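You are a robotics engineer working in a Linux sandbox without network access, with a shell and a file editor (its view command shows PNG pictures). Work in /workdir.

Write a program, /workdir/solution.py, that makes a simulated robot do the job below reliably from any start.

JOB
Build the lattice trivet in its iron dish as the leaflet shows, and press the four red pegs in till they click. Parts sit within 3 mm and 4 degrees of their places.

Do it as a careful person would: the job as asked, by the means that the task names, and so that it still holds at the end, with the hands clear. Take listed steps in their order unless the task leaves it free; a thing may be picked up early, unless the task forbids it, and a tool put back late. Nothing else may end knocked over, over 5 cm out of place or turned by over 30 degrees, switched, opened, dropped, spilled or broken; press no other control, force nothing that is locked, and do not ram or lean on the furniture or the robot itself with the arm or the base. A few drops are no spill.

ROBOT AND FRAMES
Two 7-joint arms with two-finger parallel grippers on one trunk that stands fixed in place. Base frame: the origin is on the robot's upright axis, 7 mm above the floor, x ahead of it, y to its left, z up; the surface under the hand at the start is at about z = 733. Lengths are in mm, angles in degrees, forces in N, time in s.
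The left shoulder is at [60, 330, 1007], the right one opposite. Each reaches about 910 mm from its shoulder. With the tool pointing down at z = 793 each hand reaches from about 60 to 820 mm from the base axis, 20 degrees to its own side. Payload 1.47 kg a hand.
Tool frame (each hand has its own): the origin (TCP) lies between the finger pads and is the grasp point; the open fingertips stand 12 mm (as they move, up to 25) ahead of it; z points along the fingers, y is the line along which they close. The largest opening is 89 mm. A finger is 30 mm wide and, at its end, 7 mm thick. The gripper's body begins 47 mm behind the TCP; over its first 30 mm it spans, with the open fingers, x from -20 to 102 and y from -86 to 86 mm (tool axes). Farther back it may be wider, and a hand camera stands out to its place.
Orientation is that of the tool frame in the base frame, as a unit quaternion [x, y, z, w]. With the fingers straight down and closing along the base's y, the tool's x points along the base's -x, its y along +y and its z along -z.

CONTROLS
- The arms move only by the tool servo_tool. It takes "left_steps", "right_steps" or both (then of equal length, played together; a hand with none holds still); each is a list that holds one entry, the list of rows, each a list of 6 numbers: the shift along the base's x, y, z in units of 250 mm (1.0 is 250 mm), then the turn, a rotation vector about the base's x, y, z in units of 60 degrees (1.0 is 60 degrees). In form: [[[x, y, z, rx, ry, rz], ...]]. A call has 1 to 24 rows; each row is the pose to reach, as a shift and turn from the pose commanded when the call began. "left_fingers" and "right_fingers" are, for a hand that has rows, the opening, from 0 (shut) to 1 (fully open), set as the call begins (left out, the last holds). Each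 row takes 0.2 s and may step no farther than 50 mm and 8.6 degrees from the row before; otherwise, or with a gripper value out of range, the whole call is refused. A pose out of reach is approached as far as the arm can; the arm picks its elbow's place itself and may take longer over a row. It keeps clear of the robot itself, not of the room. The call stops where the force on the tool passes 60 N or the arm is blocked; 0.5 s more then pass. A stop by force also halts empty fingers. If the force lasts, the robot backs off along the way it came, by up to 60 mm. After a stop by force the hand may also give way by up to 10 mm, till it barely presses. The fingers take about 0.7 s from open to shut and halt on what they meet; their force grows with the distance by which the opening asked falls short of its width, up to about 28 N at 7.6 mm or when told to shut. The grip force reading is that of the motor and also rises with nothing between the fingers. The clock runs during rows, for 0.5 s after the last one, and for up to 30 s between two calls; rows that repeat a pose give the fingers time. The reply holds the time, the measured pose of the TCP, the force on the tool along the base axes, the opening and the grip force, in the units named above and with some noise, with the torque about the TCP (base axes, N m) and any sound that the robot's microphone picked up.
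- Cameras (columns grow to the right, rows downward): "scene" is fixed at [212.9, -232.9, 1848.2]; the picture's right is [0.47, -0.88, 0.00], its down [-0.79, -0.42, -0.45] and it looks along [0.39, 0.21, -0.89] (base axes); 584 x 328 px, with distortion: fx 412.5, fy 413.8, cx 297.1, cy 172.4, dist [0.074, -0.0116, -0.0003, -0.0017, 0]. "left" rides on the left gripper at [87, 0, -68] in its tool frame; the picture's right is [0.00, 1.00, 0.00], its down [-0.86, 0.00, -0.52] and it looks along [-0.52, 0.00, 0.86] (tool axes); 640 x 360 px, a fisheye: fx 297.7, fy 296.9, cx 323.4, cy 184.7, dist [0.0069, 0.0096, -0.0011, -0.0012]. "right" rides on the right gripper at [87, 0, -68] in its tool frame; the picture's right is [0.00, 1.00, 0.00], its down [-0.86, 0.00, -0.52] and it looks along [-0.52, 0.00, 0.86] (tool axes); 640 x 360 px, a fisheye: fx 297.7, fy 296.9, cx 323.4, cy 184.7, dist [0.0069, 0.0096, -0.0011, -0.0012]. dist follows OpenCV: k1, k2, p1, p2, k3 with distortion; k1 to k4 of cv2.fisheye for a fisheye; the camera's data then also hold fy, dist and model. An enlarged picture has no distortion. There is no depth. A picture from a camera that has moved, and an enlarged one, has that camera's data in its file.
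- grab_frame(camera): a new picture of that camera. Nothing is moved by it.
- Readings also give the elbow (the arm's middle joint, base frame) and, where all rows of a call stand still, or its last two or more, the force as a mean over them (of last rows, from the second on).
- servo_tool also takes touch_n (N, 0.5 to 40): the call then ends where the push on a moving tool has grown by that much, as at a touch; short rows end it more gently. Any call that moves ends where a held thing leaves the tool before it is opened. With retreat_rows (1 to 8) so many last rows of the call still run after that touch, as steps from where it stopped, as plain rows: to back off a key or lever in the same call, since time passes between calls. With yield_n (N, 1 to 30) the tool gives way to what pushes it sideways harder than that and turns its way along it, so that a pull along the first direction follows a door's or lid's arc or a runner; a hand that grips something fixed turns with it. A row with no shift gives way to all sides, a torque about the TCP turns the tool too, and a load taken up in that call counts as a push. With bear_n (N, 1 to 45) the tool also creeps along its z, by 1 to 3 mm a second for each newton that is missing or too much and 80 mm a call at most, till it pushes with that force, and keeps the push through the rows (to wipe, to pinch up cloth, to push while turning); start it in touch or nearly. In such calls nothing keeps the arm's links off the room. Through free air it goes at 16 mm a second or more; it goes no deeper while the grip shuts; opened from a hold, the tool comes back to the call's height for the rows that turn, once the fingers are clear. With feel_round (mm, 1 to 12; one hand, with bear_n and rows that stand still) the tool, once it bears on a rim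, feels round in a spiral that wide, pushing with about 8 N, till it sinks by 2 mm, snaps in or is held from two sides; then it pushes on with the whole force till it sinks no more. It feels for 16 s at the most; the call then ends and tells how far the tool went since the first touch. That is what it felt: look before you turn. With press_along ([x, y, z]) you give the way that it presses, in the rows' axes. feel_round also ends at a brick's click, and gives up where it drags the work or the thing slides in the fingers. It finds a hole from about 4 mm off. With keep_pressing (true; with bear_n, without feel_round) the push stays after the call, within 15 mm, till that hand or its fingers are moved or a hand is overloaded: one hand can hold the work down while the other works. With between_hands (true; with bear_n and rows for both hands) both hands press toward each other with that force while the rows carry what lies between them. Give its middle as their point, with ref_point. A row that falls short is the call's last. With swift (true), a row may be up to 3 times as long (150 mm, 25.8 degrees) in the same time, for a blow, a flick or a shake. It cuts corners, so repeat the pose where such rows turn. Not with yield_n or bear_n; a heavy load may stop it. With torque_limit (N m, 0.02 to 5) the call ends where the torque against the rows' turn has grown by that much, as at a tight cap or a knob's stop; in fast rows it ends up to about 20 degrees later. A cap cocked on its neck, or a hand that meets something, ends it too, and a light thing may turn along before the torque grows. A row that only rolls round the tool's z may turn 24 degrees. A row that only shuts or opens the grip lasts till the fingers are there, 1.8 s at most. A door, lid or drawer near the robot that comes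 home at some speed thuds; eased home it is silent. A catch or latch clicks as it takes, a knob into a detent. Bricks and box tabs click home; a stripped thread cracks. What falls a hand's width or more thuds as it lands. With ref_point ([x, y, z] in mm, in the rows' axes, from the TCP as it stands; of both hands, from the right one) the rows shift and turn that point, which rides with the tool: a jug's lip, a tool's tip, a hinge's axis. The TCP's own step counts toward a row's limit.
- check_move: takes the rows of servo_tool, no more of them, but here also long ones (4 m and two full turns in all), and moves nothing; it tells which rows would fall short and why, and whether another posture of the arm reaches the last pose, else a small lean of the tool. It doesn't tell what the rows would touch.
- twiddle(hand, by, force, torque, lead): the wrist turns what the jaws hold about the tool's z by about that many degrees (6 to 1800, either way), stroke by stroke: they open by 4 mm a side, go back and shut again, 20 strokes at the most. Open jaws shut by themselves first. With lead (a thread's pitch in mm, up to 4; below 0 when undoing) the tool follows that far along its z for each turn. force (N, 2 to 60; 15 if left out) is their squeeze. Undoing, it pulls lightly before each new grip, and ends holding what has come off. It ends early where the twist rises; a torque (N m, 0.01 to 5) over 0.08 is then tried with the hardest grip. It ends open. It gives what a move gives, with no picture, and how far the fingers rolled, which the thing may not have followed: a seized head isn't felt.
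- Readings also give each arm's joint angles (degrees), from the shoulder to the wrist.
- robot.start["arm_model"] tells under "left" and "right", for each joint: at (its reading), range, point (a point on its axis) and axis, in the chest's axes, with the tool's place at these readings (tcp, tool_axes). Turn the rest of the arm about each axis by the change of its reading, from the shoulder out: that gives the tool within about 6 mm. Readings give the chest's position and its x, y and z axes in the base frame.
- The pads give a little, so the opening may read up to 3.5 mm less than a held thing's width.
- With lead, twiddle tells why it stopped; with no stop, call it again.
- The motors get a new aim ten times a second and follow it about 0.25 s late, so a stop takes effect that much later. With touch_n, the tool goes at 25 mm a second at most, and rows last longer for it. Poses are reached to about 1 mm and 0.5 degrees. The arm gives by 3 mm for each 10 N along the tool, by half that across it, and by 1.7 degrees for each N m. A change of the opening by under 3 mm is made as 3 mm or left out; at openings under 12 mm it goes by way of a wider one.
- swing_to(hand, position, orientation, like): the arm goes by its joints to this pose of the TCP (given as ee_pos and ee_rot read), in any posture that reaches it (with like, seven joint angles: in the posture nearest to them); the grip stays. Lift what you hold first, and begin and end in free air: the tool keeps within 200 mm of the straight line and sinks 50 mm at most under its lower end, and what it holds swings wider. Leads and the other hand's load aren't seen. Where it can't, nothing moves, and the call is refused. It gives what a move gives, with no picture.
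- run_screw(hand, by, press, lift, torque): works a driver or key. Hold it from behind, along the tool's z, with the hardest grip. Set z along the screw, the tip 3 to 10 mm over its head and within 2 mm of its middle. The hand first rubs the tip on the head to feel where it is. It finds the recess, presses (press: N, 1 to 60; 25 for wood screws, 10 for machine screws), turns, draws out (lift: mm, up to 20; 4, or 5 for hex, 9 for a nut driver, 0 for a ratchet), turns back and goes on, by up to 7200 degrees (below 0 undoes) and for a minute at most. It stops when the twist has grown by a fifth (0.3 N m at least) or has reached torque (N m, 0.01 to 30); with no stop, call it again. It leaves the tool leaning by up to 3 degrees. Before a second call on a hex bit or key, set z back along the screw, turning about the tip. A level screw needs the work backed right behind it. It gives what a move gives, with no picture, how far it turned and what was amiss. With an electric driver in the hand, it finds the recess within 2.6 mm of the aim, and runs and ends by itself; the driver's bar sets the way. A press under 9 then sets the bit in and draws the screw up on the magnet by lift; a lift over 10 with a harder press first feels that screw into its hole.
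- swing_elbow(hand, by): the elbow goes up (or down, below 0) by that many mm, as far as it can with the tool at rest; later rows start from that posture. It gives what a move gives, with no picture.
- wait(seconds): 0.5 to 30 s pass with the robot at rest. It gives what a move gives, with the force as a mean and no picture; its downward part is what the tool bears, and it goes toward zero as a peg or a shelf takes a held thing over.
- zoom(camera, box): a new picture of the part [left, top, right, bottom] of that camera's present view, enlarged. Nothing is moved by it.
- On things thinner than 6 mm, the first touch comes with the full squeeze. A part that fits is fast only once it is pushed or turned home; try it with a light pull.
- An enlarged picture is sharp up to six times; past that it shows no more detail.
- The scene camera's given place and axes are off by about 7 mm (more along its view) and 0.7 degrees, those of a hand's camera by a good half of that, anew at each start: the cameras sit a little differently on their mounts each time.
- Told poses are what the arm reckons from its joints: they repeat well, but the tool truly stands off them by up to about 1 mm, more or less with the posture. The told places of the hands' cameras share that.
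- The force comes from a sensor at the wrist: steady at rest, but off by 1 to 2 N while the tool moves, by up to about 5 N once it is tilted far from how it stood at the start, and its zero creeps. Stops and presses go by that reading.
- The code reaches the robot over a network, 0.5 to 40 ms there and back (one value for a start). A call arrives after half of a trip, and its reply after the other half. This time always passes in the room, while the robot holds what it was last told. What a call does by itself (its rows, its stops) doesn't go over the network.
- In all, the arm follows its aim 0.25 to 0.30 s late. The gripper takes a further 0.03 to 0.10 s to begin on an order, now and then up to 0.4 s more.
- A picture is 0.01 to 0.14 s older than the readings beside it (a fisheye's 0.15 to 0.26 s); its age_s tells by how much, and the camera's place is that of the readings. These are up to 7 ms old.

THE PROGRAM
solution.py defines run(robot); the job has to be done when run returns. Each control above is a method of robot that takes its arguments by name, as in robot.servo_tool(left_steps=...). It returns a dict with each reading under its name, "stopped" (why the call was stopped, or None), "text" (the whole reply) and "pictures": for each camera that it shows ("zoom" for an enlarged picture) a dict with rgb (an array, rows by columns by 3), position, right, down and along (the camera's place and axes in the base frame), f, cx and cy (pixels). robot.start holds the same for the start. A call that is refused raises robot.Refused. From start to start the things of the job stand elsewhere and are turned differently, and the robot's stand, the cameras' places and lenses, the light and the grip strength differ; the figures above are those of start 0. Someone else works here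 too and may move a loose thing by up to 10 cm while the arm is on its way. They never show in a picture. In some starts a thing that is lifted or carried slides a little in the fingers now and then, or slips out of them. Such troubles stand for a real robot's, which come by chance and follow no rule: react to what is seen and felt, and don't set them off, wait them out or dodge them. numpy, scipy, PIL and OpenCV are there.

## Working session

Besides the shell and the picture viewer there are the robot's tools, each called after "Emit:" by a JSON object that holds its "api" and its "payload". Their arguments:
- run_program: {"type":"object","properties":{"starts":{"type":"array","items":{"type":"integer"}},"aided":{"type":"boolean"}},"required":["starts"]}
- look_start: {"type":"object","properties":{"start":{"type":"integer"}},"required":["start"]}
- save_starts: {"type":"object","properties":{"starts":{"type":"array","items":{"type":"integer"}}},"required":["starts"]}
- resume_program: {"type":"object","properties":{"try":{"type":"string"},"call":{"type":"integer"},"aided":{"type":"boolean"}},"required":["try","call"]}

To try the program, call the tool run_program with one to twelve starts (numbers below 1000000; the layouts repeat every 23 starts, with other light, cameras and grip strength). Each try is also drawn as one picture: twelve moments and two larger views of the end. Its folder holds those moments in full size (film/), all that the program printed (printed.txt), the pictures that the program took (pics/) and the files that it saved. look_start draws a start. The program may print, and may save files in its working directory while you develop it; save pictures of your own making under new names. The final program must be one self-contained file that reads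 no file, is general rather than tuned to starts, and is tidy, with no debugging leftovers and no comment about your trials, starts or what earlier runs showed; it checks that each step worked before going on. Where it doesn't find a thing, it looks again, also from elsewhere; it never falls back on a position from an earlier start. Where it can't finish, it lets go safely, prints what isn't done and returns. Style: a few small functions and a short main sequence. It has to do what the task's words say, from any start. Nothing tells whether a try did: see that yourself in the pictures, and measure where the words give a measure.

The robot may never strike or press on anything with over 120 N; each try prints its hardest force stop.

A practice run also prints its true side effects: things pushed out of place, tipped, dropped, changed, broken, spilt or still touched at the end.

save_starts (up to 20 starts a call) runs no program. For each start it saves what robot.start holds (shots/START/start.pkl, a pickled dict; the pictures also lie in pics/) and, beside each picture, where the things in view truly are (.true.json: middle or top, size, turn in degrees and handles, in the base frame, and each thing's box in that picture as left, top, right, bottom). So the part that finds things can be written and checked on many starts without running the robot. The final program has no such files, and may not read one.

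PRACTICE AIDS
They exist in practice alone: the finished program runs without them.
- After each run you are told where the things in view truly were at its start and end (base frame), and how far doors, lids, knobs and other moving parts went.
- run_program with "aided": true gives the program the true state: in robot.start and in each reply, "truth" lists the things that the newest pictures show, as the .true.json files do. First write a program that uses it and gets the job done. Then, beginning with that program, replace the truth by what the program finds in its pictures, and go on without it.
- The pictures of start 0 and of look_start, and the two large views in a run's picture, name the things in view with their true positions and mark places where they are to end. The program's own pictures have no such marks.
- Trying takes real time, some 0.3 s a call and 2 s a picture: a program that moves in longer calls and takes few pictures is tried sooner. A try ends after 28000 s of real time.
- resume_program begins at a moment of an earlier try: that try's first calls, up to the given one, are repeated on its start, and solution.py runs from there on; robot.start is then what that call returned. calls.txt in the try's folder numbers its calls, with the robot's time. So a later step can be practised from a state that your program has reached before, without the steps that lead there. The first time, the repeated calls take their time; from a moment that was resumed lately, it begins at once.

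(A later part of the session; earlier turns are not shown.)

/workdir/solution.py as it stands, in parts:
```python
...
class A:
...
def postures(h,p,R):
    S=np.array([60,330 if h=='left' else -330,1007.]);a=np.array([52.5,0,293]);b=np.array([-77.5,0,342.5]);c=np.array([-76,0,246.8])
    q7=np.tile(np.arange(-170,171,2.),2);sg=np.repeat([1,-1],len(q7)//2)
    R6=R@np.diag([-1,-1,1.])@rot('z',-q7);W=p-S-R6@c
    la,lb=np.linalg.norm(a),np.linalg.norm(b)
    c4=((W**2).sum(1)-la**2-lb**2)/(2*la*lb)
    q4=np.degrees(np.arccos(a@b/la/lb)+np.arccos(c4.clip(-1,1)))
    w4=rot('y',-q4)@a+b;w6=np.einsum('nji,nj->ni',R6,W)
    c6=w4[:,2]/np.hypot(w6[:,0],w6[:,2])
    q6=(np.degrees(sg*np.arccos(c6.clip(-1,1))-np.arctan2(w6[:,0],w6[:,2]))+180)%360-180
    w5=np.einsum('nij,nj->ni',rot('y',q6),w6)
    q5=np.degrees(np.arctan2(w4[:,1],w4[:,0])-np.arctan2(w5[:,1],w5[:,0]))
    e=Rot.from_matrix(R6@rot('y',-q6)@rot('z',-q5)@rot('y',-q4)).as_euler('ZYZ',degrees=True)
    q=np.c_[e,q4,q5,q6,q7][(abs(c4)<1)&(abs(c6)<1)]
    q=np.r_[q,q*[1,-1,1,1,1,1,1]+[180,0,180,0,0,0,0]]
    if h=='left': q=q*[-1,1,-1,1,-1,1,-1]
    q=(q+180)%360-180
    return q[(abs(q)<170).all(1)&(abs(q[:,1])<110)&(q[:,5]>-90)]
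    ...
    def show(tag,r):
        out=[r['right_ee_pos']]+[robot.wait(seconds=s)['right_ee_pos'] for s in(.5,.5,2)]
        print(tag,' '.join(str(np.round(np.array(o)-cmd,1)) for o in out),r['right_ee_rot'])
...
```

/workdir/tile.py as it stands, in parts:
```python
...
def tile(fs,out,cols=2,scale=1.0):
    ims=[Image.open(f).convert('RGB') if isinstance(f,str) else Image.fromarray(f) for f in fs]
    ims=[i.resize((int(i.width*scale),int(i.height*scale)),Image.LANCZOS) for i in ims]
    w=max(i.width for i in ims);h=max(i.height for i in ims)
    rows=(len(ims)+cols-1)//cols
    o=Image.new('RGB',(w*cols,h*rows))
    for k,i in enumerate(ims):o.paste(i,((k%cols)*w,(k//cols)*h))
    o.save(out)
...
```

View /tmp/a.png

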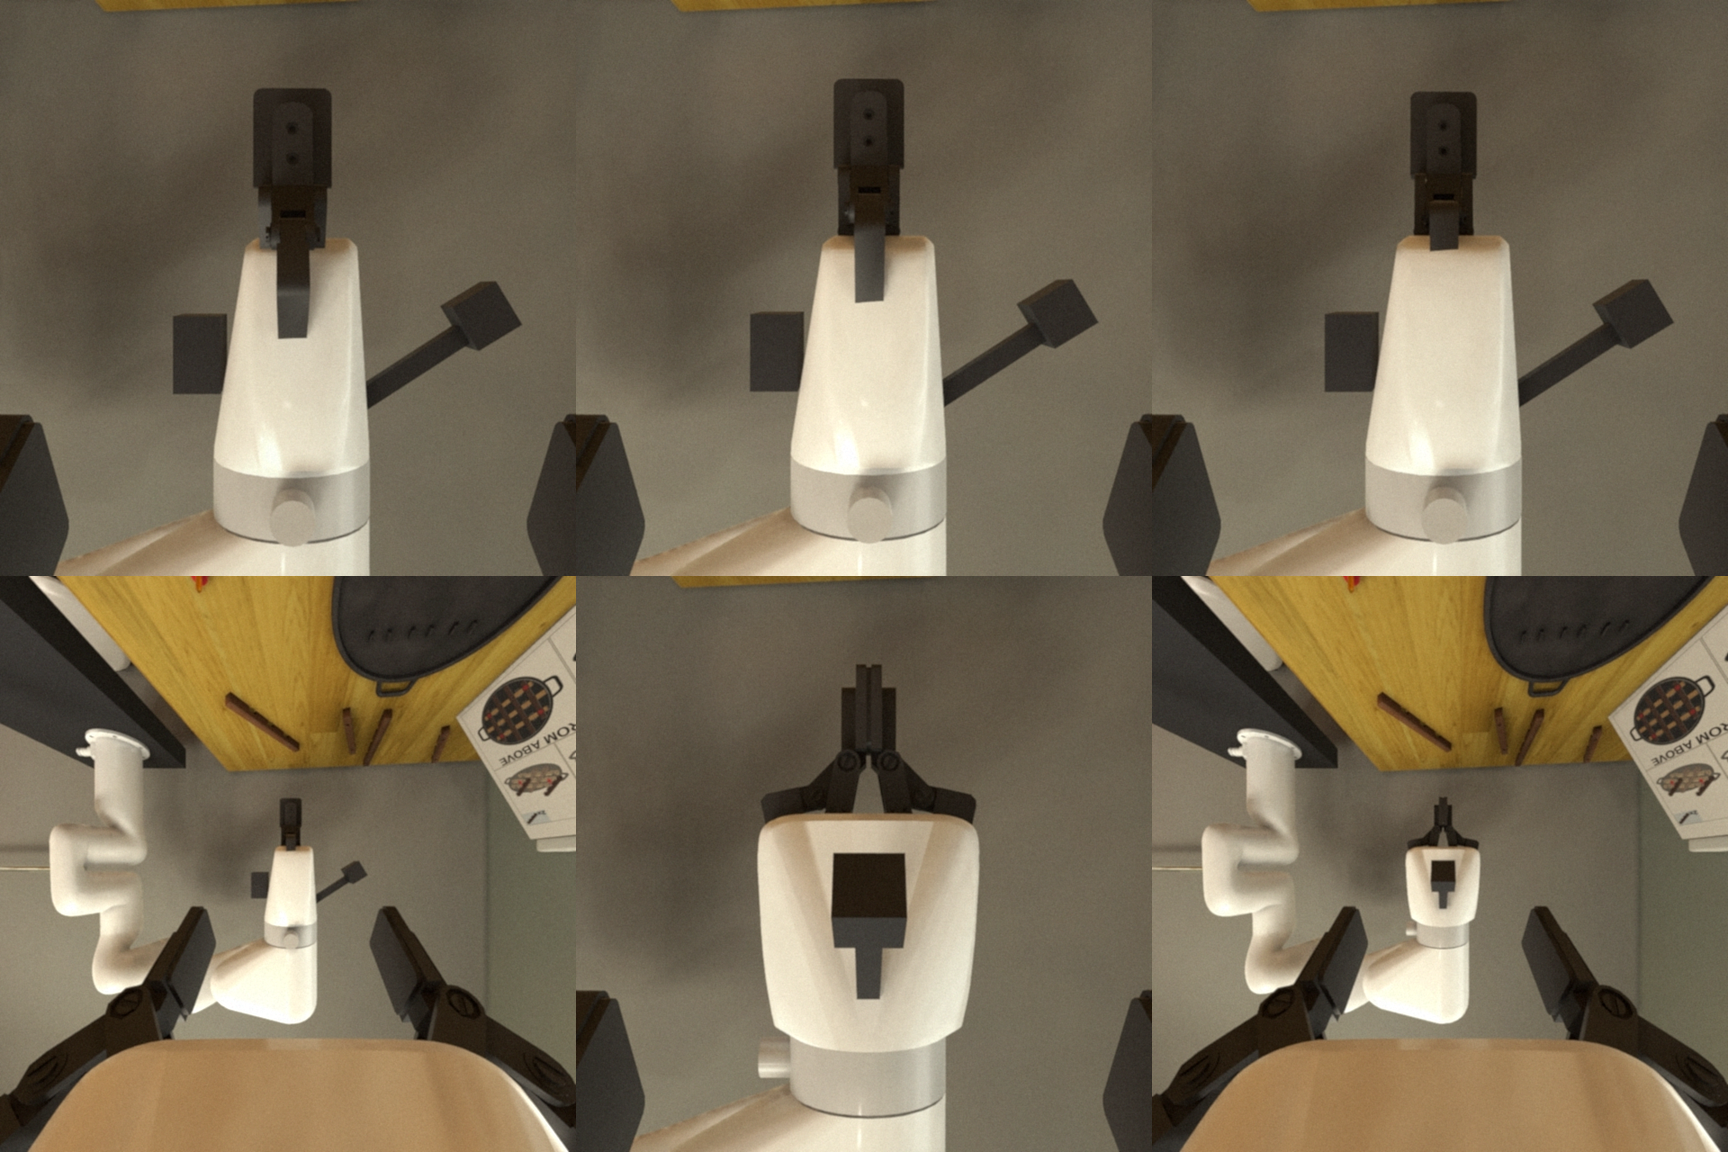

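```bash
mkdir -p /workdir/src && cd /workdir && cat > src/10_geometry.py <<'EOF'
"""Builds the lattice trivet: three maple slats, four walnut slats, four pegs.

Lengths are in mm, angles in degrees, and a pose is a 4 x 4 matrix.
"""
import itertools
from dataclasses import dataclass, field

import cv2
import numpy as np
from scipy import ndimage
from scipy.optimize import least_squares
from scipy.spatial import cKDTree
from scipy.spatial.transform import Rotation


class Trouble(Exception):
    """A step that did not work out."""


# ---------------------------------------------------------------- geometry

def rot(axis, degrees):
    """Pose, or array of poses, turned about one coordinate axis."""
    angle = np.radians(degrees)
    i, j = {'x': (1, 2), 'y': (2, 0), 'z': (0, 1)}[axis]
    pose = np.tile(np.eye(4), np.shape(angle) + (1, 1))
    pose[..., i, i] = pose[..., j, j] = np.cos(angle)
    pose[..., j, i], pose[..., i, j] = np.sin(angle), -np.sin(angle)
    return pose


def shift(x=0.0, y=0.0, z=0.0):
    pose = np.eye(4)
    pose[:3, 3] = x, y, z
    return pose


def from_twist(twist):
    """Pose from a shift and a rotation vector."""
    pose = shift(*twist[:3])
    pose[:3, :3] = cv2.Rodrigues(np.radians(twist[3:6]))[0]
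    return pose


def twist_to(goal, start):
    """Shift and rotation vector, in base axes, that lead from start to goal."""
    turn = Rotation.from_matrix(goal[:3, :3] @ start[:3, :3].T)
    return np.r_[goal[:3, 3] - start[:3, 3], turn.as_rotvec(degrees=True)]


def inv(pose):
    return np.linalg.inv(pose)


def apply(pose, points):
    return np.asarray(points) @ pose[:3, :3].T + pose[:3, 3]


def norm(vectors):
    return np.linalg.norm(vectors, axis=-1)


def heading(vector):
    return np.degrees(np.arctan2(vector[..., 1], vector[..., 0]))


def box(x, y, z):
    """Box as its low and high corner; a single number is a half width."""
    return np.array([sorted(s) if np.ndim(s) else (-s, s) for s in (x, y, z)], float).T


def corners(bounds):
    return np.array(list(itertools.product(*bounds.T)))


def box_distance(bounds, points):
    """Distance of points from a box, negative inside it."""
    out = np.maximum(bounds[0] - points, points - bounds[1])
    return norm(np.maximum(out, 0)) + np.minimum(out.max(-1), 0)


def grid(x_range, y_range, step, z=0.0):
    """Points of a level grid; rows run along x and columns along y."""
    x, y = np.meshgrid(np.arange(*x_range, step), np.arange(*y_range, step), indexing='ij')
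    return np.stack([x, y, np.full(x.shape, z)], -1).astype(np.float32)


EOF
cat > src/20_arm.py <<'EOF'
# ---------------------------------------------------------------- the robot's shape

FULL_OPENING = 89.0
FINGERS_DOWN = rot('x', 180)
UPPER_ARM = np.array([52.5, 0, 293.0])
FOREARM = np.array([-77.5, 0, 342.5])
WRIST = np.array([-76.0, 0, 246.8])
JOINT_RANGE = np.array([[-165, -108, -165, 30, -165, -85, -160], [165, 108, 165, 165, 165, 108, 160]])
# Balls (x, y, z, radius) that wrap the links after joints 3, 4, 5 and 6 of the right arm, and the hand.
LINK_BALLS = [np.array(balls, float) for balls in (
    [[0, 0, 170, 55], [52, 0, 293, 60], [52, -65, 293, 58]],
    [[-65, -55, 75, 55], [-77, 0, 165, 52]],
    [[0, -45, -90, 48], [0, -50, 0, 52], [0, 0, 0, 52]],
    [[-76, 0, 10, 50], [-76, 0, 75, 55]],
    [[0, 0, 5, 24], [0, 25, -60, 40], [0, -25, -60, 40], [0, 0, -110, 62], [96, 0, -87, 25], [58, 0, -112, 15]])]


def fingertip(opening):
    """How far the fingertips stand ahead of the TCP."""
    return np.sqrt(54.7 ** 2 - (opening / 2 - 8.7) ** 2) - 29.7


def hand_boxes(opening, closed_to=None):
    """Boxes in the tool frame that wrap the hand while it closes from one opening to another."""
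    closed_to = opening if closed_to is None else closed_to
    inner, outer, tip = closed_to / 2, opening / 2, fingertip(closed_to)
    boxes = [box(24, 56, (-90, -47)), box((-60, 38), 56, (-200, -88)), box((38, 117), 16, (-125, -69))]
    for side in (-1, 1):
        boxes += [box(16, (side * inner, side * (outer + 7)), (tip - 45, tip)),
                  box(9, (side * inner, side * (outer + 14)), (tip - 45, tip - 11)),
                  box(16, (side * inner, side * (outer + 22)), (-50, tip - 43)),
                  box(8, (side * inner, side * (0.72 * outer + 54)), (-75, tip - 57))]
    return boxes


def tool_down(position, camera_heading, lean=0.0):
    """Tool pose with the fingers down, leaning toward the side that the camera is on."""
    return shift(*position) @ rot('z', camera_heading) @ rot('y', -lean) @ FINGERS_DOWN


class Kinematics:
    """Joint geometry of one arm; the left arm mirrors the right."""

    def __init__(self, shoulder, mirrored):
        self.shoulder = shoulder
        self.signs = np.array([-1, 1, -1, 1, -1, 1, -1] if mirrored else [1] * 7)
        self.link_balls = [balls * [1, self.signs[0], 1, 1] for balls in LINK_BALLS]

    def frames(self, joints):
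        q = (np.atleast_2d(joints) * self.signs).T
        third = shift(*self.shoulder) @ rot('z', q[0]) @ rot('y', q[1]) @ rot('z', q[2])
        fourth = third @ shift(*UPPER_ARM) @ rot('y', q[3])
        fifth = fourth @ shift(*FOREARM) @ rot('z', q[4])
        sixth = fifth @ rot('y', q[5])
        return third, fourth, fifth, sixth, sixth @ shift(*WRIST) @ rot('z', q[6] + 180)

    def balls(self, joints, hand=True, load=()):
        """Centres (posture, ball, xyz) and radii of the balls that wrap the arm and what it holds."""
        groups = self.link_balls[:4] + ([np.vstack([self.link_balls[4], *load])] if hand else [])
        centres = [balls[:, :3] @ frame[:, :3, :3].transpose(0, 2, 1) + frame[:, None, :3, 3]
                   for balls, frame in zip(groups, self.frames(joints))]
        return np.concatenate(centres, 1), np.vstack(groups)[:, 3]

    def postures(self, pose):
        """Joint angles that put the tool at a pose, for all settings of the last joint."""
        q7 = np.repeat(np.arange(-160, 161, 1.5), 2)
        branch = np.resize([1, -1], len(q7))
        sixth = (pose @ rot('z', 180 - q7))[:, :3, :3]
        wrist = pose[:3, 3] - self.shoulder - sixth @ WRIST
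        upper, fore = norm(UPPER_ARM), norm(FOREARM)
        bend = (norm(wrist) ** 2 - upper ** 2 - fore ** 2) / (2 * upper * fore)
        q4 = np.degrees(np.arccos(UPPER_ARM @ FOREARM / upper / fore) + np.arccos(bend.clip(-1, 1)))
        in_fourth = rot('y', -q4)[:, :3, :3] @ UPPER_ARM + FOREARM
        in_sixth = np.einsum('nji,nj->ni', sixth, wrist)
        rise = in_fourth[:, 2] / norm(in_sixth[:, ::2])
        q6 = branch * np.degrees(np.arccos(rise.clip(-1, 1))) - heading(in_sixth[:, [2, 0]])
        q5 = heading(in_fourth) - heading(np.einsum('nij,nj->ni', rot('y', q6)[:, :3, :3], in_sixth))
        third = sixth @ (rot('y', -q6) @ rot('z', -q5) @ rot('y', -q4))[:, :3, :3]
        q2 = np.degrees(np.arccos(third[:, 2, 2].clip(-1, 1)))
        q = np.c_[heading(third[:, :, 2]), q2, heading(third[:, 2] * [-1, 1, 1]), q4, q5, q6, q7]
        q = q[(abs(bend) < 1) & (abs(rise) < 1)]
        q = np.r_[q, q * [1, -1, 1, 1, 1, 1, 1] + [180, 0, 180, 0, 0, 0, 0]]
        q = (q * self.signs + 180) % 360 - 180
        return q[((q >= JOINT_RANGE[0]) & (q <= JOINT_RANGE[1])).all(1) & (abs(q[:, 2]) < 85)]


EOF
cat > src/30_camera.py <<'EOF'
# ---------------------------------------------------------------- pictures

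class View:
    """An enlarged (pinhole) picture of a hand camera."""

    def __init__(self, picture, hand, mount, mount_error, opening):
        self.hand, self.rgb, self.opening = hand, picture['rgb'], opening
        self.focal, self.centre = picture['f'], np.array([picture['cx'], picture['cy']])
        self.told = camera_pose(picture)
        self.tool = self.told @ inv(mount)
        self.pose = self.told @ mount_error
        self.tone = np.log(self.rgb.astype(np.float32) + 12)
        self.clear = self.outside(self.tool, hand_boxes(opening), 7)

    def project(self, points):
        local = apply(inv(self.pose), points)
        return (local[..., :2] / np.maximum(local[..., 2:], 1) * self.focal + self.centre).astype(np.float32)

    def at_height(self, pixels, z):
        """Points at height z that these pixels show."""
        rays = np.c_[(pixels - self.centre) / self.focal, np.ones(len(pixels))] @ self.pose[:3, :3].T
        return self.pose[:3, 3] + rays * (z - self.pose[2, 3]) / rays[:, 2:]

    def outside(self, pose, boxes, margin):
        """Mask of the pixels that these boxes do not cover."""
        mask = np.zeros(self.rgb.shape[:2], np.uint8)
        mask[3:-3, 3:-3] = 1
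        for bounds in boxes:
            if box_distance(bounds, apply(inv(pose), self.pose[:3, 3])) > 25:
                outline = self.project(apply(pose, corners(bounds + [[-margin], [margin]])))
                cv2.fillConvexPoly(mask, cv2.convexHull(outline.clip(-2e4, 2e4).astype(np.int32)), 0)
        return mask

    def sample(self, points, image=None):
        """Values of an image of this view at a 2-D array of points, and which of them are in sight."""
        pixels = self.project(points)
        image = self.tone if image is None else image
        return (cv2.remap(image, pixels, None, cv2.INTER_LINEAR, borderMode=cv2.BORDER_REPLICATE),
                cv2.remap(self.clear, pixels, None, cv2.INTER_NEAREST) > 0)


def camera_pose(picture):
    pose = shift(*picture['position'])
    axes = np.array([picture['right'], picture['down'], picture['along']]).T
    pose[:3, :3] = Rotation.from_matrix(axes).as_matrix()
    return pose


def blur(image, sigma):
    return cv2.GaussianBlur(image, (0, 0), sigma)


def texture(tone):
    """Fine detail of a picture, with its contrast evened out."""
    grey = tone.mean(2)
    detail = blur(grey, 0.9) - blur(grey, 3.5)
    return detail / np.sqrt(blur(detail ** 2, 4) + 0.006 ** 2)


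EOF
cat > src/40_motion.py <<'EOF'
# ---------------------------------------------------------------- moving

class Arm(Kinematics):
    """One arm with its gripper and camera."""

    def __init__(self, robot, name, bench):
        start = robot.start
        super().__init__(np.add(start['chest position'], start['arm_model'][name]['point'][0]), name == 'left')
        self.robot, self.name, self.bench = robot, name, bench
        self.other = None
        self.load = []
        self.note(start)
        self.aim = self.pose
        self.lens = start['pictures'][name]
        self.mount = inv(self.pose) @ camera_pose(self.lens)
        self.mount_error = np.eye(4)

    def note(self, reply):
        self.reply = reply
        self.pose = shift(*reply[self.name + '_ee_pos'])
        self.pose[:3, :3] = Rotation.from_quat(reply[self.name + '_ee_rot']).as_matrix()
        self.joints = np.array(reply[self.name + '_joint angles'])
        self.force = np.array(reply[self.name + '_ft_force'])
        self.opening = reply[self.name + '_grip_width']

    def rest(self, seconds=0.5):
        self.note(self.robot.wait(seconds=seconds))

    def move(self, goal, step=25.0, opening=None, still=0, **options):
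        """Moves in a straight line; tells whether something stopped the hand on its way."""
        start, twist = self.aim, twist_to(goal, self.aim)
        count = int(max(norm(twist[:3]) / step, norm(twist[3:]) / 6)) + 1
        shares = np.minimum(np.arange(1, count + still + 1) / count, 1)[:24]
        options[self.name + '_steps'] = [np.outer(shares, twist / [250, 250, 250, 60, 60, 60]).tolist()]
        if opening is not None:
            options[self.name + '_fingers'] = float(min(opening / FULL_OPENING, 1))
        self.note(self.robot.servo_tool(**options))
        stopped, share = self.reply['stopped'], shares[-1]
        if stopped:
            share = (self.pose[:3, 3] - start[:3, 3]) @ twist[:3] / max(twist[:3] @ twist[:3], 1e-6)
        self.aim = from_twist(np.r_[start[:3, 3], 0, 0, 0] + share * twist) @ shift(*-start[:3, 3]) @ start
        if 'measured one' in (stopped or '') or norm(self.aim[:3, 3] - self.pose[:3, 3]) > 20:
            self.aim = self.pose
        if not stopped and share < 1:
            return self.move(goal, step, still=still, **options)
        return bool(stopped)

    def set_fingers(self, opening):
        self.move(self.aim, opening=opening, still=2)

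    def room(self, joints, hand=True):
        """For each posture, how far the arm stays from the surroundings and from the other arm."""
        centres, radii = self.balls(joints, hand, self.load)
        others, other_radii = self.other.balls(self.other.joints, hand)
        to_other = (norm(centres[:, :, None] - others[0]) - other_radii).min(2)
        return (np.minimum(self.bench.distance(centres), to_other) - radii).min(1)

    def best_posture(self, pose):
        """The easiest clear posture for a tool pose and its cost; the cost is infinite if there is none."""
        q = self.postures(pose)
        if not len(q):
            return None, np.inf
        room = self.room(q, hand=False)
        cost = ((q[:, 2] / 50) ** 2 + (q[:, 4] / 110) ** 2 + (q[:, 6] / 130) ** 4
                + (np.maximum(45 - q[:, 3], 0) / 12) ** 2 + (np.maximum(70 - room, 0) / 25) ** 2)
        cost[room < 15] = np.inf
        return q[cost.argmin()], cost.min()

    def way_is_clear(self, stops):
        """Whether swinging through these postures comes no nearer to anything than its ends do."""
        path = np.vstack([np.linspace(a, b, 25) for a, b in zip([self.joints] + stops, stops)])
        room = self.room(path)
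        return room.min() > min(20, room[0] - 2, max(room[-1] - 2, -5))

    def swing(self, pose, joints):
        self.note(self.robot.swing_to(hand=self.name, position=pose[:3, 3].tolist(), like=joints.tolist(),
                                      orientation=Rotation.from_matrix(pose[:3, :3]).as_quat().tolist()))
        self.aim = self.pose if self.reply['stopped'] else pose
        if self.reply['stopped']:
            raise Trouble(f'the {self.name} arm was stopped: {self.reply["stopped"]}')

    def routes(self, goal):
        """Lists of poses that lead to the goal, the most direct one first."""
        yield [goal]
        for rise in (60, 150):
            above, over = shift(z=rise) @ self.aim, shift(z=rise) @ goal
            yield from ([above, goal], [over, goal], [above, over, goal])
        for inward in (0, 150):
            middle = shift(y=-np.sign(self.shoulder[1]) * inward) @ self.home()
            yield from ([middle, goal], [above, middle, goal], [middle, over, goal], [above, middle, over, goal])

    def travel(self, goal):
        """Goes to a pose in free air by a way that is clear of everything known."""
        for route in self.routes(goal):
            stops, costs = zip(*map(self.best_posture, route))
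            if max(costs) < np.inf and self.way_is_clear(list(stops)):
                try:
                    for pose, joints in zip(route, stops):
                        self.swing(pose, joints)
                    return
                except self.robot.Refused:
                    continue
        raise Trouble(f'the {self.name} arm has no clear way to {goal[:3, 3].round()}')

    def home(self):
        y = max(self.shoulder[1] * 1.5, self.bench.right_end(380) + 170)
        return tool_down((380, y, self.bench.z + 230), 0)

    def park(self):
        if norm(twist_to(self.home(), self.aim)) > 25:
            self.travel(self.home())

    def look(self, target, half_angle):
        """Takes a picture that spans about half_angle to each side of a point."""
        self.rest()
        ray = apply(inv(self.pose @ self.mount @ self.mount_error), target)
        off_axis = ray[:2] * np.arctan2(norm(ray[:2]), ray[2]) / max(norm(ray[:2]), 1e-6)
        half = np.array([self.lens['f'] * np.radians(half_angle), 8])
        size = np.array(self.lens['rgb'].shape[1::-1])
        centre = np.clip(self.lens['f'] * off_axis + [self.lens['cx'], self.lens['cy']], half, size - half)
        reply = self.robot.zoom(camera=self.name, box=np.r_[centre - half, centre + half].astype(int).tolist())
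        return View(reply['pictures']['zoom'], self.name, self.mount, self.mount_error, self.opening)


EOF
cat > src/50_survey.py <<'EOF'
# ---------------------------------------------------------------- surveying the bench

NEAR_X, FAR_X, LEFT_Y = 270, 1020, 600


def find_right_end(view, z):
    """The bench's right end, behind which a wall stands, as a frame whose y points into the free side."""
    best = (0, shift(y=-800))
    for yaw in np.arange(-20, 20.1, 0.5):
        frame = shift(600, view.pose[1, 3], z) @ rot('z', yaw)
        tone, seen = view.sample(apply(frame, grid((-220, 260), (-560, -60), 3)))
        steps = np.where((seen[:, 4:] & seen[:, :-4])[..., None], tone[:, 4:] - tone[:, :-4], 0)
        strength = np.percentile(steps[..., 0] - steps[..., 2], 45, axis=0)
        if strength.max() > max(best[0], 0.06):
            best = (strength.max(), frame @ shift(y=-554 + 3 * strength.argmax()))
    return best[1]


def look_down(arm, x, y, turns, lean, height=400):
    """A picture from straight above a spot, or None if the hand cannot get there."""
    spot = np.array([x, y, arm.bench.z])
    for nearer, turn in itertools.product((0, 40, 80, 120), turns):
        outward = heading(spot - arm.shoulder)
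        pose = tool_down(spot + [0, 0, height] - nearer * rot('z', outward)[:3, 0], outward + turn, lean)
        pose = pose @ shift(*-arm.mount[:3, 3])
        joints, cost = arm.best_posture(pose)
        if cost < 4 and arm.room(joints)[0] > 25:
            arm.travel(pose)
            return arm.look(spot, 38)
    return None


def sweep(arm, offset=0):
    """Overlapping pictures of this arm's side of the bench, with the hand turned in various ways."""
    arm.other.park()
    arm.set_fingers(FULL_OPENING)
    first, last = (arm.bench.right_end(600) + 190, -90) if arm.name == 'right' else (380, 70)
    columns = np.linspace(first, last, 3)
    spots = [(450, y, turns, 5) for y, turns in zip(columns, ((0, 30, 60), (-100, -70, -40), (100, 70, 40)))]
    spots += [(x, y, turns, 31) for x, y, turns in zip((720, 660, 740), columns[::-1], ((-20, 0), (45, 20), (0, 20, -20)))]
    views = [look_down(arm, x + offset, *rest) for x, *rest in spots]
    return [view for view in views if view]


def peak(scores):
    """Row and column of the highest score, to a fraction of a cell; None if it lies on the border."""
    row, column = np.unravel_index(scores.argmax(), scores.shape)
    if not (0 < row < scores.shape[0] - 1 and 0 < column < scores.shape[1] - 1):
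        return None
    low, mid, high = np.array([scores[row - 1:row + 2, column], scores[row, column - 1:column + 2]]).T
    return [row, column] + 0.5 * (high - low) / np.maximum(2 * mid - low - high, 1e-9)


def match_grain(views, z, reach):
    """Pairs of pixels in two views that show the same patch of the bench's grain."""
    points = grid((NEAR_X, FAR_X), (-800, LEFT_Y + 100), 1, z)
    half, span = 20, 20 + reach
    flats = [(texture(tone), ndimage.minimum_filter(seen, 2 * half)) for tone, seen in (v.sample(points) for v in views)]
    cells = list(itertools.product(*(range(span, size - span, 36) for size in points.shape[:2])))
    matches = []
    for i, j in itertools.combinations(range(len(views)), 2):
        pairs = []
        for r, c in (cell for cell in cells if flats[i][1][cell] and flats[j][1][cell]):
            scores = cv2.matchTemplate(flats[j][0][r - span:r + span, c - span:c + span],
                                       flats[i][0][r - half:r + half, c - half:c + half], cv2.TM_CCOEFF_NORMED)
            at = peak(scores)
            if at is not None and scores.max() > 0.55:
                pairs.append((points[r, c], points[r, c] + np.r_[at - reach, 0]))
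        if len(pairs) > 4:
            here, there = np.transpose(pairs, (1, 0, 2))
            matches.append((i, j, views[i].project(here), views[j].project(there)))
    return matches


def calibrate(views, z, z_doubt):
    """Corrects the views' poses so that they agree; returns the bench height and each camera's mounting error."""
    doubt = np.r_[z_doubt, ([4] * 3 + [0.4] * 3) * 2, ([0.4] * 3 + [0.04] * 3) * len(views)]

    def adopt(guess):
        twists = (guess * doubt)[1:].reshape(-1, 6)
        errors = {'left': from_twist(twists[0]), 'right': from_twist(twists[1])}
        for view, twist in zip(views, twists[2:]):
            view.pose = view.told @ errors[view.hand] @ from_twist(twist)
        return z + guess[0] * z_doubt, errors

    def gaps(guess):
        height, _ = adopt(guess)
        return np.vstack([views[i].at_height(a, height) - views[j].at_height(b, height) for i, j, a, b in matches])[:, :2]

    state = np.zeros(len(doubt))
    for reach, scales in ((28, (20, 8, 4, 2, 1)), (4, (1, 0.6, 0.5))):
        matches = match_grain(views, adopt(state)[0], reach)
        if not matches:
            raise Trouble('the bench top cannot be made out')
        for scale in scales:
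            weights = 1 / scale / (1 + (norm(gaps(state))[:, None] / scale) ** 2)
            state = least_squares(lambda s: np.r_[(weights * gaps(s)).ravel(), s], state, method='lm', max_nfev=2).x
    return adopt(state)


EOF
cat > dev/main_survey.py <<'EOF'
class Bench:
    def __init__(s): s.z=738.; s.wall=shift(y=-800)
    def right_end(s,x): return s.wall[1,3]+(x-s.wall[0,3])*s.wall[1,0]/s.wall[0,0]
    def distance(s,p): return np.minimum(apply(inv(s.wall),p)[...,1],p[...,2]-s.z)
def run(robot):
    import sys,pickle
    sys.stdout=open('log.txt','w',buffering=1)
    b=Bench();L,R=Arm(robot,'left',b),Arm(robot,'right',b);L.other,R.other=R,L
    truth=[];zoom=robot.zoom;pics=[]
    class W:
        def __getattr__(s,k):return getattr(robot,k)
        def zoom(s,**k):
            r=zoom(**k);truth.extend(r.get('truth',[]));return r
        def swing_to(s,**k):
            try:r=robot.swing_to(**k)
            except robot.Refused as e: print('refused',k);raise
            print(k['hand'],np.round(k['position']),np.round(k['like']),np.round(r[k['hand']+'_joint angles']),r['stopped']);return r
    L.robot=R.robot=W()
    v0=R.look(apply(R.pose@R.mount,[0,-20,100]),56)
    b.wall=find_right_end(v0,b.z);print('wall',b.wall[:2,3],heading(b.wall[:3,0]),R.room(R.joints))
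    views=sweep(R)+sweep(L)
    for v in [v0]+views: del v.tone
    pickle.dump(dict(v0=v0.__dict__,views=[v.__dict__ for v in views],truth=truth,wall=b.wall),open('survey.pkl','wb'))
EOF
cat src/[1-5]0*.py dev/main_survey.py > solution.py
python - <<'EOF'
import pickle,solution as S,numpy as np
np.set_printoptions(precision=1,suppress=True,linewidth=150)
P=pickle.load(open('runs/005_start0/pics.pkl','rb'))
d=pickle.load(open('shots/0/start.pkl','rb'))
class Rb: start=d
b=S.Bench();L,R=S.Arm(Rb,'left',b),S.Arm(Rb,'right',b);L.other,R.other=R,L
v=S.View(P[0],'right',R.mount,np.eye(4),89)
b.wall=S.find_right_end(v,733);print(b.wall[:3,3],S.heading(b.wall[:3,0]))
for q in (R.joints,[-131.3, 24.2, 137.8, 142.6, -37.0, 29.4, 27.7],P[4]['r']['right_joint angles']):
    c,r=R.balls(q);print(b.distance(c)[0]-r)
for a in (L,R): print(a.frames(a.joints)[-1][0,:3,3],a.pose[:3,3],a.best_posture(a.pose),a.frames(a.best_posture(a.pose)[0])[-1][0,:3,3])
EOF
```

```text
[ 617.7 -484.4  733. ] 5.5
[129.1 121.   61.   97.2 179.6 166.9 184.8 232.  258.8 253.8 212.8 261.8 243.8 246.7 292.9 299.3]
[104.5  63.6   3.2  18.8  90.8  73.1  83.3 127.4 164.9 158.  184.  144.9 194.9 149.3 186.3 196.7]
[109.5  68.8   8.2  10.7  71.4  43.7  43.1  86.4  68.2  88.3 187.5 130.1 162.7 105.1 213.5 189.1]
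[462.  267.2 982.7] [462.1 267.  983.2] (array([ 110.7,  -76.1,  -61.4,  121.3,  -62.3,  105.5, -120.5]), np.float64(2.566333810829442)) [462.1 267.  983.2]
[ 475.  -188.1  979.8] [ 475.1 -188.   980.1] (array([  30.5,   -6.4,  -11.2,  121.7,   -1.4,   64.6, -160. ]), np.float64(2.3446253658842306)) [ 475.1 -188.   980.1]
```

```bash
cd /workdir && sed -i 's/\[52, -65, 293, 58\]/[52, -65, 293, 66]/; s/\[-65, -55, 75, 55\]/[-65, -55, 75, 62]/' src/20_arm.py && cat src/[1-5]0*.py dev/main_survey.py > solution.py
```

```text
(no output)
```

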